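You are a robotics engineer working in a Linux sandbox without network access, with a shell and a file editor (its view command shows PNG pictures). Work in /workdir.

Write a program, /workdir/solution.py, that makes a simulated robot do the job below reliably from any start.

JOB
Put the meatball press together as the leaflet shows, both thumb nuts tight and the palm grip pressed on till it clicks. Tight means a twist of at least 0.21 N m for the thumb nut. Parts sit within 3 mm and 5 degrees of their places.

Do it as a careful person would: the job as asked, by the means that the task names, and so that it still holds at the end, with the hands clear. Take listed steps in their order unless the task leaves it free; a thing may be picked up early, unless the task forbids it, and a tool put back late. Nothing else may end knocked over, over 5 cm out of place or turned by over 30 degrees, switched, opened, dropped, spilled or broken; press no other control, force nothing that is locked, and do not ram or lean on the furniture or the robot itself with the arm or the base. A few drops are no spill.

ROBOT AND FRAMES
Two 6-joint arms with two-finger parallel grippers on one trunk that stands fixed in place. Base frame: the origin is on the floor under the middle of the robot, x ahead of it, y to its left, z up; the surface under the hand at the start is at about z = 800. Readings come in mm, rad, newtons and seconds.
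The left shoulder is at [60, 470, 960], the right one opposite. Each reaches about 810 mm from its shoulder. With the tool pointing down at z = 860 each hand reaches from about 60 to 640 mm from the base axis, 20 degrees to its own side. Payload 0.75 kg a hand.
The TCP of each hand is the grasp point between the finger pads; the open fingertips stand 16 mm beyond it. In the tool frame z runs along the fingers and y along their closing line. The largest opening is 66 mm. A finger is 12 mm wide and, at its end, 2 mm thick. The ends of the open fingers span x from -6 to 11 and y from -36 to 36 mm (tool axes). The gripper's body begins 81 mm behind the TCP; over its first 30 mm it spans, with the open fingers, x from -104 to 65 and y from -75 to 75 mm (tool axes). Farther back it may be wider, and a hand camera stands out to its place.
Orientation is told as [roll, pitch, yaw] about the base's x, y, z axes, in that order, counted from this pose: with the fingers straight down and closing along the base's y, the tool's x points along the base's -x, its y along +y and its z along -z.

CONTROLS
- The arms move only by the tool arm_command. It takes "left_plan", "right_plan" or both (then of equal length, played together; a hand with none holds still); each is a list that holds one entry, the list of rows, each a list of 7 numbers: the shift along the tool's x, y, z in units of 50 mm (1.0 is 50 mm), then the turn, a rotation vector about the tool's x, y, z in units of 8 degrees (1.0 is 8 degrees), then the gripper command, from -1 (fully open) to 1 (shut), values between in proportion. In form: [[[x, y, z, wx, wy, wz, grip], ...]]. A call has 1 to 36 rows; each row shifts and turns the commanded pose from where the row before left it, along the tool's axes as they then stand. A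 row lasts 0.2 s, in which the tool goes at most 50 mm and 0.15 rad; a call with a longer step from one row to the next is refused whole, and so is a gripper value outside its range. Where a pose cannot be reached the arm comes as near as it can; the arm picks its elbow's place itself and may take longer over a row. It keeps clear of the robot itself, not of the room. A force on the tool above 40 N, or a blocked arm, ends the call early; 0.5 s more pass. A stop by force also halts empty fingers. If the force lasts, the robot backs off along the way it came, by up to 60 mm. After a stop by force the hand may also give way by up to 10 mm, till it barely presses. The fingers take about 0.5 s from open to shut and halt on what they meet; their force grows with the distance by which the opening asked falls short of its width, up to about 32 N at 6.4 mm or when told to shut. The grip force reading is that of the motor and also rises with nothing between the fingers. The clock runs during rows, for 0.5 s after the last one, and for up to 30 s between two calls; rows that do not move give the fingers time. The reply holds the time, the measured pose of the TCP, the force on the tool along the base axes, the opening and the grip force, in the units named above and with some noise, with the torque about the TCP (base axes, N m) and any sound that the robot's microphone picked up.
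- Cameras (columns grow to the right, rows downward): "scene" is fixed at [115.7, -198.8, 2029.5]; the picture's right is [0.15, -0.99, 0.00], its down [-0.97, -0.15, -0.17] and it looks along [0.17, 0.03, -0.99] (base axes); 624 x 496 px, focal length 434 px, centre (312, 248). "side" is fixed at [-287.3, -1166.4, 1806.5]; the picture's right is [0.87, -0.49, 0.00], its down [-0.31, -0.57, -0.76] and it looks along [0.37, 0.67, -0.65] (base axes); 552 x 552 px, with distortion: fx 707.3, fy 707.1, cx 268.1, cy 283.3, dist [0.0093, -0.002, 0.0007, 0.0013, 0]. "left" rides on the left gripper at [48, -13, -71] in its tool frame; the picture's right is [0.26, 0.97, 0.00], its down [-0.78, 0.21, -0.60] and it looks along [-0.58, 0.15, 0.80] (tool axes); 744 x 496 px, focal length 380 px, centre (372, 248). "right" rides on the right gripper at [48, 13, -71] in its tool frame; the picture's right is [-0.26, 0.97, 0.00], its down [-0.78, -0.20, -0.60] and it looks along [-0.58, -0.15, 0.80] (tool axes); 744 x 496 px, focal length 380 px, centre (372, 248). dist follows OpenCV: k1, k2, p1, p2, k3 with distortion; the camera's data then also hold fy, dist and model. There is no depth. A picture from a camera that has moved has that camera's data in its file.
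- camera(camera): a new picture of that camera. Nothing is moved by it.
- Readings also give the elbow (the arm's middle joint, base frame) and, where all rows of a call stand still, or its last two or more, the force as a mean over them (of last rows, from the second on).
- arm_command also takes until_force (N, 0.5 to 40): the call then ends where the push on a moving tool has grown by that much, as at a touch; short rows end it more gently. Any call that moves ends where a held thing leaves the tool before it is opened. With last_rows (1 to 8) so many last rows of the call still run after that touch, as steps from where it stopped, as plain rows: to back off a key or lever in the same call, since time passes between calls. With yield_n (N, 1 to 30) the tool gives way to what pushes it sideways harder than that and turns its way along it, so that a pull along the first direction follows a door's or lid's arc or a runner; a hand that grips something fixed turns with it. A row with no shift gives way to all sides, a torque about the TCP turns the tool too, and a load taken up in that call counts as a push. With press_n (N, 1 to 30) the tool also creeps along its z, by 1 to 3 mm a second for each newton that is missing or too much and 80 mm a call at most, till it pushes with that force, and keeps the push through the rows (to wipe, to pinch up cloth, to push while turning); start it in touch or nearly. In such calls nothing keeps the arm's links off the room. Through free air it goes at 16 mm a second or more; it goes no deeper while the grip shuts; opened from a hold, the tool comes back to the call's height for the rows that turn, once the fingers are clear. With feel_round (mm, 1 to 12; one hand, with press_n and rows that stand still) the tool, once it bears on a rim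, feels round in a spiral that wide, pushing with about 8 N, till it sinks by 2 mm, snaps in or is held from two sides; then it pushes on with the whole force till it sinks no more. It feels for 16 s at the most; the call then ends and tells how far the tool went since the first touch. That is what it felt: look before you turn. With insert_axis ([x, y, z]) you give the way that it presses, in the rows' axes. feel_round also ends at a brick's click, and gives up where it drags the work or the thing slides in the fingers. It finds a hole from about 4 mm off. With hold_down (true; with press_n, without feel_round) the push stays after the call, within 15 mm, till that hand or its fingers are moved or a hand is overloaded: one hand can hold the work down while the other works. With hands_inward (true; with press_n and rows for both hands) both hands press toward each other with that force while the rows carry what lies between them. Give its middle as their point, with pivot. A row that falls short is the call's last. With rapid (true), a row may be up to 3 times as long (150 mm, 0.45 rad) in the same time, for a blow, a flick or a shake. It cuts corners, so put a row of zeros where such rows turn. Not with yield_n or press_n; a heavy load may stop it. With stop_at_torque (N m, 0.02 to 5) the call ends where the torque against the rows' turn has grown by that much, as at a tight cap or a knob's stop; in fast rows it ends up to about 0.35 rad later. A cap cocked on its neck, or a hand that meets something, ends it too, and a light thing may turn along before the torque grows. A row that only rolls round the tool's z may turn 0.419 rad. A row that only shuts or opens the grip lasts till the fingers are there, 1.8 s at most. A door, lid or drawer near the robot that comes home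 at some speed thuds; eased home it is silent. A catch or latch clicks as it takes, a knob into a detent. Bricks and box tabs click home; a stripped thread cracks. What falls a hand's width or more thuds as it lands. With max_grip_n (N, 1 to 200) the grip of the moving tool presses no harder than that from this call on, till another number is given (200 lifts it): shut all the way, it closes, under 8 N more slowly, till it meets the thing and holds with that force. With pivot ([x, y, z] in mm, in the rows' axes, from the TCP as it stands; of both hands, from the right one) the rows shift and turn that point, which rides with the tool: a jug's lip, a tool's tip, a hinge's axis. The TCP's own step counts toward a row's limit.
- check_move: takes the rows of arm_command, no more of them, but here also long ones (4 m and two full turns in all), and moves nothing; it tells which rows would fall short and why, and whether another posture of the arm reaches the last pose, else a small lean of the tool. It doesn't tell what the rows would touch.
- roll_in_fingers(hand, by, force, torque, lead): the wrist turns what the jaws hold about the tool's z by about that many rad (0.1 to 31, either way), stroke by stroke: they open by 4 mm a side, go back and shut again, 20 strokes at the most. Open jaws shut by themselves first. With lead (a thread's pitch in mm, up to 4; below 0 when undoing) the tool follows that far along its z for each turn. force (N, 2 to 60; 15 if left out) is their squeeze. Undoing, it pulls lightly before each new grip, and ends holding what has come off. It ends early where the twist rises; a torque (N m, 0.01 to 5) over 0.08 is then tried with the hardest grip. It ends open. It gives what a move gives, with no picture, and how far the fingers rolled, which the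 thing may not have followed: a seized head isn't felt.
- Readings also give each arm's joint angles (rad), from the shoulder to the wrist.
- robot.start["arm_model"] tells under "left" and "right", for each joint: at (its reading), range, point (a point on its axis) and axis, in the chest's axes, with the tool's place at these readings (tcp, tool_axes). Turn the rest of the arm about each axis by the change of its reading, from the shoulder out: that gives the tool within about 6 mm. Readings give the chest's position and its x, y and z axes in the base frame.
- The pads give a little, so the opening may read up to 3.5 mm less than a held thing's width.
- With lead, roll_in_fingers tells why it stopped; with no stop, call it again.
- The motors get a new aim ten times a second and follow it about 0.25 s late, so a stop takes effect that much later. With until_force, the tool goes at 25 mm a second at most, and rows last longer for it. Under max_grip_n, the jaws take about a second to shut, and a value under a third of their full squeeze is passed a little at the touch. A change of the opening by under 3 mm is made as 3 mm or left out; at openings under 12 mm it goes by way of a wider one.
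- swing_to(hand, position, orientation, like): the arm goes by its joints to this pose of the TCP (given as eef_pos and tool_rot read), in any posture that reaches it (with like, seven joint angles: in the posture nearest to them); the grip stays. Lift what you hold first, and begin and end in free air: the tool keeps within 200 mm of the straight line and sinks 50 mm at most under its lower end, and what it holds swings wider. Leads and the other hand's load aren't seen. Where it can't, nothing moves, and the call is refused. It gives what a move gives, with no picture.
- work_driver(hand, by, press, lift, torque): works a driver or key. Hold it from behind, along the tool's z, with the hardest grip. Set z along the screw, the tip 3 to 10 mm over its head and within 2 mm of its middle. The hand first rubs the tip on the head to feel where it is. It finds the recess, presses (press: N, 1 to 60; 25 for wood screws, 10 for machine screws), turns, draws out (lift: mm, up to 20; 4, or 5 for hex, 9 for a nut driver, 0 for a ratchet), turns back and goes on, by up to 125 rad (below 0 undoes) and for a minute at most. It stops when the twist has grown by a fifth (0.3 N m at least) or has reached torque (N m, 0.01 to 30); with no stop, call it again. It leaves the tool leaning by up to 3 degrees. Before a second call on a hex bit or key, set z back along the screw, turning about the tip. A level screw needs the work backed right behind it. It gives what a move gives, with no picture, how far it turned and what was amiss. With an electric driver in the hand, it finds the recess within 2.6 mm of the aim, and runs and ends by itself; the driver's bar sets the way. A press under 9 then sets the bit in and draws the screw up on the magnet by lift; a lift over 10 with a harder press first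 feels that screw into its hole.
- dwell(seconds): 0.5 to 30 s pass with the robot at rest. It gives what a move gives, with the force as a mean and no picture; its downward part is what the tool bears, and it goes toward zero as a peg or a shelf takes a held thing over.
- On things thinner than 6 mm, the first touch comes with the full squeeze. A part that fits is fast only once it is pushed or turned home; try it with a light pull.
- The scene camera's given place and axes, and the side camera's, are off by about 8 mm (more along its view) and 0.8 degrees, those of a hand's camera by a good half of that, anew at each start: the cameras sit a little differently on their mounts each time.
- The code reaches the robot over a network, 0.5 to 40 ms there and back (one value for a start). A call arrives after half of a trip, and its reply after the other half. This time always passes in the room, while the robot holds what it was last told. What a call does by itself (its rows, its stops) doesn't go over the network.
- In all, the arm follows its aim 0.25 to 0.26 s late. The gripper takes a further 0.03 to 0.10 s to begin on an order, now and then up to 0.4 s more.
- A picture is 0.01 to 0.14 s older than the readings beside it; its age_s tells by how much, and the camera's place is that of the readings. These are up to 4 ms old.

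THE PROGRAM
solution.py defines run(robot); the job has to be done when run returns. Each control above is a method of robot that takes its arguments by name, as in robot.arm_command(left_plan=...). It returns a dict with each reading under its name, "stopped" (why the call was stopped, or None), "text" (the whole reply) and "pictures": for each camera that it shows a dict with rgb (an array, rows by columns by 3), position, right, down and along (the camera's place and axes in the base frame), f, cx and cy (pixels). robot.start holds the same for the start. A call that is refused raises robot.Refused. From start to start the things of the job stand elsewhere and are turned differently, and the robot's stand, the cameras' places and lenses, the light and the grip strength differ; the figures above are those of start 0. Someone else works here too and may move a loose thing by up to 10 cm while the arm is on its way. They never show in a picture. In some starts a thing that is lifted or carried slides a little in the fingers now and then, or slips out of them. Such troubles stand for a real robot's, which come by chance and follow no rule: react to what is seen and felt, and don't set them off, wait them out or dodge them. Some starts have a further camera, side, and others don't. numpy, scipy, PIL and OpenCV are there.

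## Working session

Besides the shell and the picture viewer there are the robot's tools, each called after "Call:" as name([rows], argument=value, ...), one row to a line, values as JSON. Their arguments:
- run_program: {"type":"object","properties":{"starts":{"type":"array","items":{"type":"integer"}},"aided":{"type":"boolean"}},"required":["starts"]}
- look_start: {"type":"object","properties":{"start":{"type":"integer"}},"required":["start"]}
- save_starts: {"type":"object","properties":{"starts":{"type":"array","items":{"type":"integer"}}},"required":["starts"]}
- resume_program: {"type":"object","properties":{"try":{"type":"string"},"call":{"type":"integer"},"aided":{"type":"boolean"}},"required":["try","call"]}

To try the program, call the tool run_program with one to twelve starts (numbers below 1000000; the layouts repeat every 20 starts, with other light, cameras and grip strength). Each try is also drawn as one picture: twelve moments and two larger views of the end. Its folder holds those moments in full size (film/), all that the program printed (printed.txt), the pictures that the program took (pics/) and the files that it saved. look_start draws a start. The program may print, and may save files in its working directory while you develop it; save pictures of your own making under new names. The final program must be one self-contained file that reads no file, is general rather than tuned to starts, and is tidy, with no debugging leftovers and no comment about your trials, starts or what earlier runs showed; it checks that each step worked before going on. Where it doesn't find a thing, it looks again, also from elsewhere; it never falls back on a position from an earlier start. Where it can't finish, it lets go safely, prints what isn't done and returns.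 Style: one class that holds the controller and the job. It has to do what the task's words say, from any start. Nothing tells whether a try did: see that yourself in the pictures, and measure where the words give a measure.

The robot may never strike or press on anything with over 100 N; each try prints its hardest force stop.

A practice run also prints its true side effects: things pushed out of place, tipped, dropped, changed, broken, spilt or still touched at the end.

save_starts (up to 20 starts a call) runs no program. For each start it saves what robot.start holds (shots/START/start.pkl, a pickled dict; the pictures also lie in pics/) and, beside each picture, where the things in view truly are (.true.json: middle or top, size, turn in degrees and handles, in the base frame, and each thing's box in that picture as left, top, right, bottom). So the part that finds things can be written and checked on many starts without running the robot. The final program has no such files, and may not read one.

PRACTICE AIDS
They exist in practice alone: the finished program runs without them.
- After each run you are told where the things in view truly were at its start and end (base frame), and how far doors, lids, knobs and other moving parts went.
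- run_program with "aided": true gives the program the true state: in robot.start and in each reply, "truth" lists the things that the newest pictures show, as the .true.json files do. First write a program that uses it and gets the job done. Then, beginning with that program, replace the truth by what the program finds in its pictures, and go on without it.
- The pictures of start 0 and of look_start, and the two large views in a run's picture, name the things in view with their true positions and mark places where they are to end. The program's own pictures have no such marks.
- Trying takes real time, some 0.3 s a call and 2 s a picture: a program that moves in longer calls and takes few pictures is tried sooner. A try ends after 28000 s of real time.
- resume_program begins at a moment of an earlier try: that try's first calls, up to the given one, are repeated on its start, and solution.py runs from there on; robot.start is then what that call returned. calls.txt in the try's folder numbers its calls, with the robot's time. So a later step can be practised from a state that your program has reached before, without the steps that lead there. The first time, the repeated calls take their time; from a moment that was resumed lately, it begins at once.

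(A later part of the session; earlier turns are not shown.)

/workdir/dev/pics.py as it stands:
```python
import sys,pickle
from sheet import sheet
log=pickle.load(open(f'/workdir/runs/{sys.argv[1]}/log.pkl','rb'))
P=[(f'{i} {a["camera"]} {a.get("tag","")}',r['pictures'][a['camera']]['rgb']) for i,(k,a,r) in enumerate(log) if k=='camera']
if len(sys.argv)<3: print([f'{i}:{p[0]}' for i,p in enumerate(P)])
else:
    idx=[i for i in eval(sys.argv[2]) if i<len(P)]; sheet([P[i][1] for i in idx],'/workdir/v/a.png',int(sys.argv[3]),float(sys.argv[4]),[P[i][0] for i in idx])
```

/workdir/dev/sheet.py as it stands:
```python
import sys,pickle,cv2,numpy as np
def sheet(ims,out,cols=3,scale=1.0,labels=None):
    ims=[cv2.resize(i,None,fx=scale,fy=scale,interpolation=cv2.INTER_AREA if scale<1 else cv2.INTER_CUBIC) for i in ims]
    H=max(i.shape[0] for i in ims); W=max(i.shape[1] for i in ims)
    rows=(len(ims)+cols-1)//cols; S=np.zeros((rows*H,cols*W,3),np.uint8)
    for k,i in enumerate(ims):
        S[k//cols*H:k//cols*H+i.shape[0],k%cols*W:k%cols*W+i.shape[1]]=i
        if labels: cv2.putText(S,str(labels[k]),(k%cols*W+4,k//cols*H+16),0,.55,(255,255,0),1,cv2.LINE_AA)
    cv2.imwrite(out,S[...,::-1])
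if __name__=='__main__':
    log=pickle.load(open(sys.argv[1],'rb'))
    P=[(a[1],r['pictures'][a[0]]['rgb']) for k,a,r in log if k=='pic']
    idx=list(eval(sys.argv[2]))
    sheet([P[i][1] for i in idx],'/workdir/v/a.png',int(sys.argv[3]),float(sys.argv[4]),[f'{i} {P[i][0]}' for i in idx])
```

Call:
run_program(starts=[8], aided=true)

```text
start 8: the program ran to its end; ended at 110 s after 54 calls; force stops 0; side effects: press short0 is still touched; picture: runs/010_start8/film.png
truly, at the start (base frame, mm): catch cup middle [398.0, 358.0, 827.0], turned -90.0 degrees; cradle plate middle [410.0, 217.0, 824.0], turned -90.0 degrees; brass die middle [398.0, -138.0, 822.0], turned -90.0 degrees; seal ring middle [398.0, -223.0, 819.0], turned -90.0 degrees; press barrel middle [380.0, -330.0, 838.0], turned -73.0 degrees; press plunger middle [326.0, -131.0, 863.0], turned -149.0 degrees; bridge bar middle [334.0, 217.0, 822.0], turned -90.0 degrees; short spacer middle [267.0, -10.0, 835.0], turned -118.0 degrees; long spacer middle [258.0, 179.0, 848.0], turned -22.0 degrees; short spacer middle [292.0, 368.0, 835.0], turned 88.0 degrees; long spacer middle [267.0, 131.0, 848.0], turned 136.0 degrees; thumb nut middle [318.0, -285.0, 816.0], turned -173.0 degrees; thumb nut middle [465.0, -222.0, 810.0], turned 168.0 degrees; palm grip middle [264.0, -267.0, 825.0], turned 174.0 degrees; press base middle [348.0, 12.0, 902.0], turned -90.0 degrees; draining board middle [348.0, 12.0, 812.0], turned -90.0 degrees
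truly, at the end (base frame, mm): catch cup middle [398.0, 359.0, 827.0], turned -92.0 degrees; cradle plate middle [410.0, 217.0, 824.0], turned -90.0 degrees; brass die middle [398.0, -138.0, 822.0], turned -90.0 degrees; seal ring middle [398.0, -223.0, 819.0], turned -90.0 degrees; press barrel middle [380.0, -330.0, 838.0], turned -73.0 degrees; press plunger middle [326.0, -131.0, 863.0], turned -149.0 degrees; bridge bar middle [334.0, 217.0, 822.0], turned -90.0 degrees; short spacer middle [349.0, 75.0, 1020.0], turned -88.0 degrees; long spacer middle [258.0, 179.0, 848.0], turned -22.0 degrees; short spacer middle [292.0, 368.0, 835.0], turned 88.0 degrees; long spacer middle [267.0, 131.0, 848.0], turned 136.0 degrees; thumb nut middle [318.0, -285.0, 816.0], turned -173.0 degrees; thumb nut middle [465.0, -222.0, 810.0], turned 168.0 degrees; palm grip middle [264.0, -267.0, 825.0], turned 174.0 degrees; press base middle [348.0, 12.0, 902.0], turned -90.0 degrees; draining board middle [348.0, 12.0, 812.0], turned -90.0 degrees
t hand): the held thing left the tool; the commanded pose is now the measured one
  #12 TEXT ['stopped in row 7 (left hand): the held thing left the tool; the commanded pose is now the measured one']
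#12 24.3 lifted  F [-3.8, -0.5, 0.3] M [-0.06, -0.16, 0.13] w 0.0 23.6
place cost 1.9864571666330373 heading -0.1442599066301759
#16 45.0 hover err [-0.43  0.49 -0.94] [ 1.83 -3.12 -0.75] F [-0.3, -1.5, 3.1] M [0.22, 0.07, 0.23] w 0.0 23.7
  true (array([  50.00,  347.00,   18.00]), array([  0.00,  36.00]), 0, -92.0)
#24 55.2 hover err [-0.08  0.24  0.48] [-0.40 -0.22 -0.69] F [0.8, -2.4, -6.1] M [-0.03, -0.05, 0.02] w 0.0 23.3
#25 57.0 entered err [ 0.98 -0.89  3.96] [-5.74 -2.04  2.41] F [-0.9, 2.1, 3.2] M [0.15, 0.05, 0.22] w 0.0 23.2
#26 58.9 open err [ 0.82 -0.56  0.79] [-3.32 -2.05  2.55] F [0.9, -3.3, 1.2] M [0.2, -0.05, 0.16] w 62.9 0.0
  true (array([  50.00,  347.00,   18.00]), array([  0.00,  36.00]), 0, -92.0) [([348.0, 12.0, 902.0], -90.0)]
== short spacer right [-20.00  50.00   0.00] 62.0 4.4
#36 86.9 at grasp err [-0.27  0.15  0.05] [-2.29 -1.01  3.80] F [-1.2, -11.0, 2.3] M [0.11, 0.15, 0.02] w 34.0 0.0
#37 88.9 closed err [ 0.09  0.43  0.03] [-1.67 -1.46  3.10] F [-0.9, -8.4, 1.7] M [-0.03, 0.01, -0.06] w 18.6 29.4
#39 90.8 lifted  F [-0.6, 0.1, -5.9] M [0.14, -0.06, 0.2] w 18.6 29.6
place cost 2.3282032234464265 heading 10.126511422915407
#41 96.0 hover err [ 0.31 -0.36  0.44] [ 7.01 -0.38 -4.87] F [1.4, 2.9, 4.2] M [-0.11, 0.15, -0.13] w 18.6 30.1
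  true (array([   1.00,   62.00,  220.00]), array([ 194.00,  246.00]), 0, -89.0)
#52 108.6 hover err [-0.70  0.16 -1.78] [-6.45  4.02  4.14] F [-4.0, -16.0, -3.3] M [-0.02, 0.04, -0.03] w 18.6 30.3
#53 110.3 entered err [-0.17  0.11 10.21] [ 10.15 -10.84   6.48] F [0.3, 13.1, 8.6] M [-0.32, 0.22, -0.13] w 18.6 30.2
BLOCKED
Traceback (most recent call last):
  File "/workdir/dev/devbot.py", line 26, in run
    try: f(t)
         ~^^^
  File "/workdir/dev/exp_a.py", line 61, in run
    for seats in SEATS[:4]: b.step(seats)
                            ~~~~~~^^^^^^^
  File "/workdir/dev/exp_a.py", line 56, in step
    s.take(g); s.put(g); seats=[x for x in seats if x is not g.seat]
               ~~~~~^^^
  File "/workdir/dev/exp_a.py", line 45, in put
    if s.tool_pose(h)[0][2]-at(z)[0][2]>7: print('BLOCKED'); s.pic(o,'blocked'); raise s.Trouble('blocked')
                                                                                 ^^^^^^^^^^^^^^^^^^^^^^^^^^
press.PressAssembler.Trouble: blocked
```

```bash
cd /workdir; cat runs/010_start8/printed.txt; cd dev; python3 pics.py 010_start8
```

```text
== catch cup left [-120.00   40.00    0.00] 0 3.8
#9 20.0 at grasp err [ 0.44 -0.02  0.86] [-1.57  0.54 -5.14] F [-0.3, -0.4, -4.9] M [0.0, -0.13, 0.11] w 65.9 0.0
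#10 21.9 closed err [ 0.72  0.27  1.10] [-2.99 -1.69 -6.04] F [2.8, 0.8, 0.2] M [-0.11, 0.15, -0.01] w 52.4 30.2
  #12 STOPPED stopped in row 7 (left hand): the held thing left the tool; the commanded pose is now the measured one
  #12 TEXT ['stopped in row 7 (left hand): the held thing left the tool; the commanded pose is now the measured one']
#12 24.3 lifted  F [-3.8, -0.5, 0.3] M [-0.06, -0.16, 0.13] w 0.0 23.6
place cost 1.9864571666330373 heading -0.1442599066301759
#16 45.0 hover err [-0.43  0.49 -0.94] [ 1.83 -3.12 -0.75] F [-0.3, -1.5, 3.1] M [0.22, 0.07, 0.23] w 0.0 23.7
  true (array([  50.00,  347.00,   18.00]), array([  0.00,  36.00]), 0, -92.0)
#24 55.2 hover err [-0.08  0.24  0.48] [-0.40 -0.22 -0.69] F [0.8, -2.4, -6.1] M [-0.03, -0.05, 0.02] w 0.0 23.3
#25 57.0 entered err [ 0.98 -0.89  3.96] [-5.74 -2.04  2.41] F [-0.9, 2.1, 3.2] M [0.15, 0.05, 0.22] w 0.0 23.2
#26 58.9 open err [ 0.82 -0.56  0.79] [-3.32 -2.05  2.55] F [0.9, -3.3, 1.2] M [0.2, -0.05, 0.16] w 62.9 0.0
  true (array([  50.00,  347.00,   18.00]), array([  0.00,  36.00]), 0, -92.0) [([348.0, 12.0, 902.0], -90.0)]
== short spacer right [-20.00  50.00   0.00] 62.0 4.4
#36 86.9 at grasp err [-0.27  0.15  0.05] [-2.29 -1.01  3.80] F [-1.2, -11.0, 2.3] M [0.11, 0.15, 0.02] w 34.0 0.0
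#37 88.9 closed err [ 0.09  0.43  0.03] [-1.67 -1.46  3.10] F [-0.9, -8.4, 1.7] M [-0.03, 0.01, -0.06] w 18.6 29.4
#39 90.8 lifted  F [-0.6, 0.1, -5.9] M [0.14, -0.06, 0.2] w 18.6 29.6
place cost 2.3282032234464265 heading 10.126511422915407
#41 96.0 hover err [ 0.31 -0.36  0.44] [ 7.01 -0.38 -4.87] F [1.4, 2.9, 4.2] M [-0.11, 0.15, -0.13] w 18.6 30.1
  true (array([   1.00,   62.00,  220.00]), array([ 194.00,  246.00]), 0, -89.0)
#52 108.6 hover err [-0.70  0.16 -1.78] [-6.45  4.02  4.14] F [-4.0, -16.0, -3.3] M [-0.02, 0.04, -0.03] w 18.6 30.3
#53 110.3 entered err [-0.17  0.11 10.21] [ 10.15 -10.84   6.48] F [0.3, 13.1, 8.6] M [-0.32, 0.22, -0.13] w 18.6 30.2
BLOCKED
Traceback (most recent call last):
  File "/workdir/dev/devbot.py", line 26, in run
    try: f(t)
         ~^^^
  File "/workdir/dev/exp_a.py", line 61, in run
    for seats in SEATS[:4]: b.step(seats)
                            ~~~~~~^^^^^^^
  File "/workdir/dev/exp_a.py", line 56, in step
    s.take(g); s.put(g); seats=[x for x in seats if x is not g.seat]
               ~~~~~^^^
  File "/workdir/dev/exp_a.py", line 45, in put
    if s.tool_pose(h)[0][2]-at(z)[0][2]>7: print('BLOCKED'); s.pic(o,'blocked'); raise s.Trouble('blocked')
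                                                                                 ^^^^^^^^^^^^^^^^^^^^^^^^^^
press.PressAssembler.Trouble: blocked
['0:5 left pre catch cup', '1:11 left held catch cup', '2:18 right watch catch cup', '3:19 left hover catch cup', '4:28 right done catch cup', '5:34 right pre short spacer', '6:38 right held short spacer', '7:43 left watch short spacer', '8:44 right hover short spacer', '9:54 left blocked']
```

```bash
cd /workdir/dev; ls -la . src; cat src/00_head.py src/05_geom.py
```

```text
.:
total 180
drwxr-xr-x 4 agent agent  4096 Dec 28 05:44 .
drwxr-xr-x 8 agent agent  4096 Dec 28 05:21 ..
drwxr-xr-x 2 agent agent  4096 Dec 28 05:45 __pycache__
-rw-r--r-- 1 agent agent   706 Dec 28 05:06 an1.py
-rw-r--r-- 1 agent agent   844 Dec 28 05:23 an2.py
-rw-r--r-- 1 agent agent   449 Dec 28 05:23 an3.py
-rw-r--r-- 1 agent agent  1103 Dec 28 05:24 an4.py
-rw-r--r-- 1 agent agent  3460 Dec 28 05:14 ba.py
-rw-r--r-- 1 agent agent   446 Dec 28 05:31 build.py
-rw-r--r-- 1 agent agent  3073 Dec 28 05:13 cal1.py
-rw-r--r-- 1 agent agent   553 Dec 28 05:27 cal8.py
-rw-r--r-- 1 agent agent  2656 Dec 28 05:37 devbot.py
-rw-r--r-- 1 agent agent  4001 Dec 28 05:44 exp_a.py
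-rw-r--r-- 1 agent agent  2382 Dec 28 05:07 exp_cal.py
-rw-r--r-- 1 agent agent   710 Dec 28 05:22 exp_fric.py
-rw-r--r-- 1 agent agent  1071 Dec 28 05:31 exp_servo.py
-rw-r--r-- 1 agent agent   941 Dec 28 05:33 exp_servo2.py
-rw-r--r-- 1 agent agent   701 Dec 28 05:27 fing.py
-rw-r--r-- 1 agent agent   653 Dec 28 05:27 fing2.py
-rw-r--r-- 1 agent agent  1023 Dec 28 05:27 grip1.py
-rw-r--r-- 1 agent agent  2388 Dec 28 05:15 kfit.py
-rw-r--r-- 1 agent agent  1737 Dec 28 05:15 kfit2.py
-rw-r--r-- 1 agent agent  1447 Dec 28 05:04 kin.py
-rw-r--r-- 1 agent agent   950 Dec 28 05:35 leaf.py
-rw-r--r-- 1 agent agent  3701 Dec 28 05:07 lib.py
-rw-r--r-- 1 agent agent  1413 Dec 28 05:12 ov.py
-rw-r--r-- 1 agent agent   468 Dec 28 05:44 pics.py
-rw-r--r-- 1 agent agent 32742 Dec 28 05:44 press.py
-rw-r--r-- 1 agent agent  1274 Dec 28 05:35 room.py
-rw-r--r-- 1 agent agent   912 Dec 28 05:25 sag.py
-rw-r--r-- 1 agent agent  2101 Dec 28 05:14 shapes.py
-rw-r--r-- 1 agent agent   881 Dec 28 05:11 sheet.py
drwxr-xr-x 2 agent agent  4096 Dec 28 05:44 src
-rw-r--r-- 1 agent agent   877 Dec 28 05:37 t_plan.py
-rw-r--r-- 1 agent agent  1050 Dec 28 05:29 top.py
-rw-r--r-- 1 agent agent  9284 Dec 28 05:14 vis.py

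src:
total 56
drwxr-xr-x 2 agent agent  4096 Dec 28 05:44 .
drwxr-xr-x 4 agent agent  4096 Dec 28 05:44 ..
-rw-r--r-- 1 agent agent  2067 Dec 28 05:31 00_head.py
-rw-r--r-- 1 agent agent  3359 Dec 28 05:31 05_geom.py
-rw-r--r-- 1 agent agent  7110 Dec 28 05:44 07_shapes.py
-rw-r--r-- 1 agent agent   677 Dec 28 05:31 10_class.py
-rw-r--r-- 1 agent agent  6572 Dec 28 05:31 20_motion.py
-rw-r--r-- 1 agent agent 10180 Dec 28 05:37 30_plan.py
-rw-r--r-- 1 agent agent  2727 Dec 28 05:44 35_views.py
-rw-r--r-- 1 agent agent    50 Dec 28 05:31 99_tail.py
"""Assembles the meatball press with two soft arms, guided by the hands' cameras.

Lengths are in mm, angles in rad. A pose is a pair (position, axes) in the robot's base frame.
"""
from types import SimpleNamespace as Record

import cv2
import numpy as np
from scipy.spatial.transform import Rotation

# ---------------------------------------------------------------- the robot

HANDS = ('left', 'right')
OTHER = {'left': 'right', 'right': 'left'}
SIDE = {'left': 1, 'right': -1}
SHOULDER = {hand: np.array([60., 470. * SIDE[hand], 960.]) for hand in HANDS}
READING_SIGN = {'left': np.array([-1., 1, 1, -1, 1, -1]), 'right': np.ones(6)}
JOINT_AXIS = (2, 1, 1, 2, 1, 2)
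JOINT_LOW = np.array([-2.0, -1.5, 0.46, -2.9, 0.28, -2.92])
JOINT_HIGH = np.array([2.0, 1.15, 2.75, 2.9, 2.05, 2.92])
LINK = np.array([[0, 0, 0], [59.55, 0, 300], [0, 0, 200], [0, 0, 100], [0, 0, 104.74], [0, 0, 95]])
LINK_MASS = np.array([0, .793, .322, .415, .115, .594])
LINK_CENTRE = np.array([[0, 0, 0], [21, 0, 226], [0, 0, 106], [0, 7, 51], [-10, 0, 47], [-24, 0, 4]])
SAG = np.array([0, 1.5, 2.5, 12, 10, 10]) * 1e-3  # rad for each N m of the arm's own weight
GIVE = np.array([23, 3.8, 4.4, 100, 27, 96]) * 1e-3  # rad for each N m of a load
FRICTION = np.array([1.5, 9.5, 6.5, 1.5, 3, 2]) * 1e-3  # how far a joint's aim has to lead it
FULL_OPENING = 66.
DOWN = np.diag([-1., 1, -1])
UP = np.array([0., 0, 1])

# How an arm and its camera differ from their readings: the unknowns and their spreads.
OFFSET, STAND, LEAN, MOUNT, MOUNT_TURN, FLEX, ZOOM = (
    slice(0, 6), slice(6, 9), slice(9, 12), slice(12, 15), slice(15, 18), slice(18, 24), 24)
ARM_SPREAD = np.r_[.01, .02, .02, .03, .03, .05, [5] * 3, [.006] * 3, 4, 4, 8, [.008] * 3,
                   1e-6, .002, .002, .008, .008, .004, .004]

# A finger's sections: tool z, then from and to along tool x, then its two faces beyond the half opening.
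FINGER = np.array([[16, -1.5, 8.3, 0, 2], [0, -6.5, 13, 1.3, 9.5], [-20, -13, 19, 3, 18],
                   [-45, -24, 28, 5, 26], [-56, -22, 24, 6, 26], [-75, -18, 20, 7, 26]])


# ---------------------------------------------------------------- geometry

def turn(vector):
    """The rotation matrix of a rotation vector."""
    return Rotation.from_rotvec(vector).as_matrix()


def turn_vector(axes):
    """The rotation vector of a rotation matrix."""
    return Rotation.from_matrix(axes).as_rotvec()


def spin(axis, angle):
    """Rotation matrices about a coordinate axis."""
    angle = np.asarray(angle, float)
    i, j = (axis + 1) % 3, (axis + 2) % 3
    out = np.zeros(angle.shape + (3, 3))
    out[..., axis, axis] = 1
    out[..., i, i] = out[..., j, j] = np.cos(angle)
    out[..., j, i] = np.sin(angle)
    out[..., i, j] = -out[..., j, i]
    return out


def apply(axes, vector):
    """Rotates vectors, each by its own matrix."""
    return (axes @ np.asarray(vector, float)[..., None])[..., 0]


def wrap(angle, period=2 * np.pi):
    return (angle + period / 2) % period - period / 2


def attitude(heading, tilt, roll=0.):
    """Tool axes that point along heading, tilted up from straight down; with no roll the camera hangs below."""
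    return spin(2, heading) @ spin(1, -np.asarray(tilt, float)) @ DOWN @ spin(2, roll)


def links(angles):
    """Origins (the last is the TCP) and axes of an arm's links, counted from its shoulder."""
    origins, frames, axes = [np.zeros(angles.shape[:-1] + (3,))], [], np.eye(3)
    for i in range(6):
        axes = axes @ spin(JOINT_AXIS[i], angles[..., i])
        frames.append(axes)
        origins.append(origins[-1] + axes @ LINK[i])
    return np.stack(origins, -2), np.stack(frames, -3)


def joint_angles(position, axes):
    """The angles that bring the tool to a pose counted from the shoulder; NaN where it is out of reach."""
    wrist = position - axes[..., 2] * (LINK[4, 2] + LINK[5, 2])
    upper, fore, bend = np.hypot(LINK[1, 0], LINK[1, 2]), LINK[2, 2] + LINK[3, 2], np.arctan2(LINK[1, 0], LINK[1, 2])
    out, span = np.hypot(wrist[..., 0], wrist[..., 1]), np.linalg.norm(wrist, axis=-1)
    with np.errstate(invalid='ignore'):
        shoulder = np.arctan2(out, wrist[..., 2]) - np.arccos((upper**2 + span**2 - fore**2) / (2 * upper * span)) - bend
        elbow = np.arccos((span**2 - upper**2 - fore**2) / (2 * upper * fore)) + bend
    waist = np.arctan2(wrist[..., 1], wrist[..., 0])
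    rest = np.swapaxes(spin(2, waist) @ spin(1, shoulder + elbow), -1, -2) @ axes
    return np.stack([waist, shoulder, elbow, np.arctan2(rest[..., 1, 2], rest[..., 0, 2]),
                     np.arccos(np.clip(rest[..., 2, 2], -1, 1)), np.arctan2(rest[..., 2, 1], -rest[..., 2, 0])], -1)


def weight_torques(angles, load=0.):
    """Joint torques (N m) from the arm's own weight, and from a load (kg) at the TCP."""
    origins, frames = links(angles)
    pivots = origins[..., :6, :]
    axes = np.stack([frames[..., i, :, JOINT_AXIS[i]] for i in range(6)], -2)
    moments = (pivots + apply(frames, LINK_CENTRE)) * LINK_MASS[:, None]
    own = np.flip(np.cumsum(np.flip(moments, -2), -2), -2) - pivots * np.cumsum(LINK_MASS[::-1])[::-1, None]
    carried = (origins[..., 6:, :] - pivots) * load
    return [(np.cross(moment, UP) * axes).sum(-1) * -9.81e-3 for moment in (own, carried)]


def eased(count):
    """Fractions of a way, one a row, that start and end gently."""
    t = np.arange(1, count + 1) / count
    return .5 * t + .5 * t * t * (3 - 2 * t)
```

```bash
cd /workdir/dev; cat src/07_shapes.py src/10_class.py src/20_motion.py
```

```text
# ---------------------------------------------------------------- the things

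# What sets an edge off from its surroundings in a picture.
PLAIN, BLUE, RED, BRASS, WHITE, BLACK = range(6)


def block(x, y, z, look=PLAIN, edges='', hides=True):
    """A box between the given limits. Its edges that count: t top, b bottom; in capitals also towards its own side."""
    low, high = np.array([x, y, z], float).T
    return Record(form='block', centre=(low + high) / 2, half=(high - low) / 2, look=look, edges=edges, hides=hides)


def drum(diameter, z, look=PLAIN, edges='', y=0., x=0., hides=True):
    """An upright cylinder; s among its edges stands for its sides."""
    return Record(form='drum', centre=np.array([x, y, (z[0] + z[1]) / 2]), look=look, edges=edges, hides=hides,
                  half=np.array([diameter, diameter, z[1] - z[0]]) / 2)


def bore(diameter, z, look=PLAIN, y=0., facing=1):
    """The rim of a hole in a face that looks up or down."""
    return Record(form='bore', centre=np.array([0., y, z]), half=np.array([diameter, diameter, 0]) / 2, look=look,
                  facing=facing, hides=False)


def kind(name, shape, mass=0., width=0., grip_at=0., tilt=45., squeeze=200., headings=None, tip_floor=3., roll_cost=1.):
    """A sort of thing: how it looks and how it is taken (width and height of the grip, best tilt in degrees)."""
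    height = max(piece.centre[2] + piece.half[2] for piece in shape)
    return Record(name=name, shape=shape, mass=mass, width=width, grip_at=grip_at, tilt=tilt, squeeze=squeeze,
                  headings=headings, tip_floor=tip_floor, roll_cost=roll_cost, height=height, radius=max(piece.half[0] for piece in shape))


POST_Y, POST_TOP, BASE_TOP = 62., 187., 19.
TABLE_Z, BOARD_FLOOR = 800., 9.
POSTS = (POST_Y, -POST_Y)
APPROACH = 50.

BOARD = kind('draining board', [block((-105, 105), (-390, 390), (0, 11.2), BLUE, 'tb', hides=False)])
BASE = kind('base', [block((-54.8, 54.8), (-84.9, 84.9), (4, BASE_TOP), RED, 'tb'), drum(64, (BASE_TOP, 26.5))]
            + [drum(8, (BASE_TOP, 183), PLAIN, 's', y) for y in POSTS] + [drum(6, (183, POST_TOP), PLAIN, 't', y) for y in POSTS])
CUP = kind('catch cup', [drum(54, (0, 35.7), WHITE, 'T')], .04, 54, 25, 40)
SHORT_SPACER = kind('short spacer', [drum(20, (0, 52), BLACK, 'ts')], .02, 20, 38, 58)
CRADLE = kind('cradle plate', [block((-29, 29), (-80, 80), (0, 7.7), WHITE, 'T'), drum(54, (7.7, 15))]
              + [bore(9.6, 7.7, WHITE, y) for y in POSTS], .19, 54, 12, 40, tip_floor=8.5, headings=(-15, -10, -5, 0, 5, 10, 15))
DIE = kind('brass die', [drum(45.5, (0, 18), BRASS, 's'), drum(38, (18, 27), BRASS, 'T'), bore(24, 27)], .2, 45.5, 14, 40, tip_floor=10)
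RING = kind('seal ring', [drum(51.3, (0, 5.2), RED, 'ts', hides=False)], .005, 51.3, 2.6, 35, squeeze=4, tip_floor=0)
BARREL = kind('barrel', [drum(47, (0, 58), WHITE, 'T'), bore(40, 58, WHITE)], .15, 47, 42, 45)
PLUNGER = kind('plunger', [drum(39, (0, 13.2), WHITE, 'T'), drum(10.3, (13.2, 107.5), WHITE, 'ts')], .03, 10.3, 92, 55)
LONG_SPACER = kind('long spacer', [drum(20, (0, 79), WHITE, 'ts'), bore(11, 79)], .03, 20, 62, 55)
BRIDGE = kind('bridge bar', [block((-15, 15), (-80, 80), (0, 10), RED, 'tb'), bore(12.2, 10)]
              + [bore(9.8, 10, PLAIN, y) for y in POSTS], .13, 30, 6.5, 30, tip_floor=3, headings=(90,))
NUT = kind('thumb nut', [drum(16, (0, 6)), drum(29.5, (6, 15), BRASS, 'T'), bore(7.5, 15)], .06, 29.5, 10.5, 35, tip_floor=4)
PALM_GRIP = kind('palm grip', [drum(24, (0, 18), BLACK, 's'), drum(36, (18, 32), BLACK, 's')], .03, 36, 23, 35)

# What stands round the board, in its axes: its floor, rim, ribs and pegs, the table, and the wares behind it.
SURROUNDINGS = ([block((-105, 105), (-390, 390), (-50, BOARD_FLOOR)), block((-150, 900), (-900, 900), (-50, 0)),
                 block((142, 900), (-900, -130), (0, 33)), block((150, 900), (260, 900), (0, 65)),
                 block((200, 900), (-900, 900), (0, 100)), block((-88, 120), (-845, -408), (0, 4))]
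                + [block((x - 2, x + 2), (-390, 390), (0, 11.5)) for x in (-103, 103)]
                + [block((-105, 105), (y - 2, y + 2), (0, 11.5)) for y in (-388, 388)]
                + [block((-33, 95), (y - 2, y + 2), (0, 17)) for y in (165, 245)]
                + [block((24, 76), (y - 2, y + 2), (0, 17)) for y in (-221, -249)]
                + [drum(9, (0, 25), x=-72, y=y) for y in (135, 190, 245, 300)])
LEAFLET = block((0, 150), (-845, -412), (0, 318))
LEAFLET_FOOT, LEAFLET_LEAN = np.array([-86., 0, 0]), .555
ROBOT_STAND = [block((-300, 180), (-700, 700), (700, 835))] + [drum(150, (800, 1000), x=60, y=y) for y in (-470, 470)]


def hand_balls(hand, opening):
    """Balls (x, y, z, radius in the tool frame) that cover a gripper and its wrist."""
    balls = []
    for z in (15, 12.5, 10, 7, 3.5, -.5, -5.5, -11.5, -19, -28, -38, -48, -58, -68):
        x0, x1, y0, y1 = (np.interp(-z, -FINGER[:, 0], column) for column in FINGER.T[1:])
        radius = (y1 - y0) / 2
        for x in np.linspace(x0 + .9 * radius, x1 - .9 * radius, 4):
            balls += [(x, side * (opening / 2 + y0 + radius), z, 1.1 * radius) for side in (-1, 1)]
    y = -13 * SIDE[hand]
    balls += [(x, along, -86.5, 15) for x in (-6, 12) for along in np.linspace(-64, 64, 11)]
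    balls += [(54.5, y, -82, 16), (32, y / 2, -86, 9), (-9, 0, -108, 33), (-9, 0, -135, 35), (-8, 0, -165, 38), (-50, 0, -122, 17)]
    balls += [(x, along, z, 19) for x, z in ((-96, -108), (-76, -118)) for along in (-9, 9)]
    return np.array(balls)


def thing_balls(sort):
    """Balls that cover a part, in its own axes."""
    balls = []
    for piece in sort.shape:
        if piece.form != 'bore':
            radius = max(piece.half.min(), 4.)
            spread = np.maximum(piece.half - radius, 0)
            grid = np.meshgrid(*(np.linspace(-s, s, int(1 + np.ceil(s / max(radius, 7)) * 2)) for s in spread))
            points = np.stack(grid, -1).reshape(-1, 3)
            if piece.form == 'drum' and spread[0]:
                points[:, :2] /= np.maximum(np.hypot(*points.T[:2]) / spread[0], 1)[:, None]
            balls += [(*point, 1.25 * radius) for point in points + piece.centre]
    return np.array(balls)


def distance_to(piece, points):
    """How far points, given in a shape's axes, are outside one of its pieces."""
    out = np.abs(points - piece.centre.astype(points.dtype))
    if piece.form == 'drum':
        out = np.stack([np.hypot(out[..., 0], out[..., 1]), out[..., 2]], -1)
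    out -= piece.half[3 - out.shape[-1]:].astype(points.dtype)
    return np.sqrt((np.maximum(out, 0)**2).sum(-1)) + np.minimum(out.max(-1), 0)


def thing(sort, position, axes=None):
    return Record(kind=sort, position=np.array(position, float), axes=np.eye(3) if axes is None else axes, fitted=False)


def onto(pose, local):
    """A pose given in the axes of another pose, in the axes that this one is given in."""
    return pose[0] + apply(pose[1], local[0]), pose[1] @ local[1]


def inverse(pose):
    back = np.swapaxes(pose[1], -1, -2)
    return -apply(back, pose[0]), back


def pose_of(item):
    return item.position, item.axes


class PressAssembler:
    """The controller for both arms and the job that they do."""

    class Trouble(Exception):
        """A step that did not work."""

    def __init__(self, robot):
        self.robot = robot
        self.reply = robot.start
        self.rng = np.random.default_rng(0)
        self.arm = {hand: Record(errors=np.zeros(len(ARM_SPREAD)), goal=self.joints(hand), slack=np.zeros(6),
                                 friction=FRICTION.copy(), opening=FULL_OPENING, held=None, hold=None,
                                 eye=self.nominal_eye(hand), sightings=[], tips=None) for hand in HANDS}
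        self.things = []
        self.board = self.base = None

    # ------------------------------------------------------------ readings and kinematics

    def joints(self, hand):
        """The joint angles as read, refined by the finer reading of the tool's pose."""
        angles = np.delete(self.reply[hand + '_joint angles'], 2) * READING_SIGN[hand]
        origins, frames = links(angles)
        axes = frames[range(6), :, JOINT_AXIS]
        slope = np.cross(axes, origins[6] - origins[:6]).T
        miss = self.reply[hand + '_eef_pos'] - SHOULDER[hand] - origins[6]
        return angles + np.linalg.solve(slope.T @ slope + np.eye(6) * 250**2, slope.T @ miss)

    def nominal_eye(self, hand):
        """The given pose of a hand's camera in its tool frame."""
        picture = self.reply['pictures'][hand]
        origins, frames = links(self.joints(hand))
        axes = Rotation.from_matrix(np.c_[picture['right'], picture['down'], picture['along']]).as_matrix()
        return (picture['position'] - SHOULDER[hand] - origins[6]) @ frames[5], frames[5].T @ axes

    def tool_pose(self, hand, angles=None, errors=None):
        """Where the tool truly is at these readings."""
        angles = self.joints(hand) if angles is None else angles
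        errors = self.arm[hand].errors if errors is None else errors
        origins, frames = links(angles + errors[OFFSET] + errors[FLEX] * weight_torques(angles)[0])
        lean = turn(errors[LEAN])
        return SHOULDER[hand] + errors[STAND] + origins[..., 6, :] @ lean.T, lean @ frames[..., 5, :, :]

    def readings_for(self, hand, position, axes):
        """The readings at which the tool truly has this pose; NaN beyond the joints' ranges."""
        errors = self.arm[hand].errors
        lean = turn(errors[LEAN])
        angles = joint_angles((position - SHOULDER[hand] - errors[STAND]) @ lean, lean.T @ axes) - errors[OFFSET]
        angles = angles - errors[FLEX] * weight_torques(angles)[0]
        return np.where(((angles > JOINT_LOW) & (angles < JOINT_HIGH)).all(-1, keepdims=True), angles, np.nan)

    def width(self, hand):
        return self.reply[hand + '_grip_width']

    # ------------------------------------------------------------ moving

    def aims(self, hand, path):
        """The poses to command, from the present one on, so that the joints go through path despite sag and friction."""
        arm = self.arm[hand]
        path = np.vstack([arm.goal, path])
        slack = [arm.slack]
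        for step in np.diff(path, axis=0):
            slack.append(np.clip(slack[-1] + step / 6e-4, -1, 1))
        own, carried = weight_torques(path, arm.held.kind.mass if arm.held else 0.)
        origins, frames = links(path + arm.friction * slack - SAG * own - GIVE * carried)
        return origins[:, 6], frames[:, 5], slack

    def follow(self, hand, path, openings=None, touching=False, **options):
        """Plays one row for each set of joint angles. Unless touching, the next move counts from the readings."""
        arm = self.arm[hand]
        path = np.array(path, float)
        if np.isnan(path).any():
            raise self.Trouble(f'a place is out of the {hand} arm\'s reach')
        openings = [arm.opening] * len(path) if openings is None else openings
        positions, axes, slack = self.aims(hand, path)
        back = np.swapaxes(axes[:-1], 1, 2)
        rows = np.c_[apply(back, np.diff(positions, axis=0)) / 50, turn_vector(back @ axes[1:]) / np.radians(8),
                     np.clip(1 - 2 * np.array(openings) / FULL_OPENING, -1, 1)]
        for first in range(0, len(rows), 36):
            last = min(first + 36, len(rows))
            self.reply = self.robot.arm_command(**{hand + '_plan': [rows[first:last].tolist()]}, **options)
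            arm.goal, arm.slack, arm.opening = path[last - 1], slack[last], openings[last - 1]
            if self.reply['stopped']:
                arm.goal, arm.slack = self.joints(hand), np.zeros(6)
                return False
        if not touching:
            arm.goal = self.joints(hand)
        return True

    def sweep(self, hand, start, end, speed=32., rate=.085):
        """Rows along a straight line in joint space, with at most speed (mm) and rate (rad) a row."""
        origins, frames = links(start + np.linspace(0, 1, 9)[:, None] * (end - start))
        shift = np.linalg.norm(np.diff(origins[:, 6], axis=0), axis=1).max() * 8
        twist = np.linalg.norm(turn_vector(np.swapaxes(frames[:-1, 5], 1, 2) @ frames[1:, 5]), axis=1).max() * 8
        count = int(1 + max(shift / speed, twist / rate, np.abs(end - start).max() / .15))
        return start + eased(count)[:, None] * (end - start)

    def line(self, hand, start, end, speed=10., rate=.05):
        """Rows that take the tool straight from one pose to another."""
        twist = turn_vector(end[1] @ start[1].T)
        t = eased(int(1 + max(np.linalg.norm(end[0] - start[0]) / speed, np.linalg.norm(twist) / rate)))[:, None]
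        return self.readings_for(hand, start[0] + t * (end[0] - start[0]), turn(t * twist) @ start[1])

    def slide(self, hand, pose, speed=10., touching=False, **options):
        """Moves the tool straight to a pose."""
        path = self.line(hand, self.tool_pose(hand, self.arm[hand].goal), pose, speed)
        return self.follow(hand, np.vstack([path, path[-1]]), touching=touching, **options)

    def settle(self, hand, pose, points=((0, 0, 0),), across=.5, along=1.5, tries=8):
        """Corrects the tool's pose until these points (tool frame) are in place, level and in height."""
        arm, points = self.arm[hand], np.array(points, float)
        target = self.readings_for(hand, *pose)
        for _ in range(tries):
            position, axes = self.tool_pose(hand)
            miss = position - pose[0] + points @ (axes - pose[1]).T
            if np.hypot(*miss.T[:2]).max() < across and np.abs(miss[:, 2]).max() < along:
                return True
            before, slack = self.joints(hand), arm.slack
            path = self.sweep(hand, arm.goal, target, 10.)
            self.follow(hand, np.vstack([path, target]))
            short = (target - self.joints(hand)) * arm.slack
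            reversed_ = (slack * arm.slack < -.9) & (np.abs(target - before) > 2e-3)
            arm.friction = np.clip(arm.friction + .15 * short * reversed_ * [0, 1, 1, 0, 0, 0], .6 * FRICTION, 1.5 * FRICTION)
        return False

    def grip(self, hand, opening, rows=2, **options):
        """Sets the fingers' opening with the arm at rest."""
        return self.follow(hand, [self.arm[hand].goal] * rows, [opening] * rows, touching=True, **options)
```

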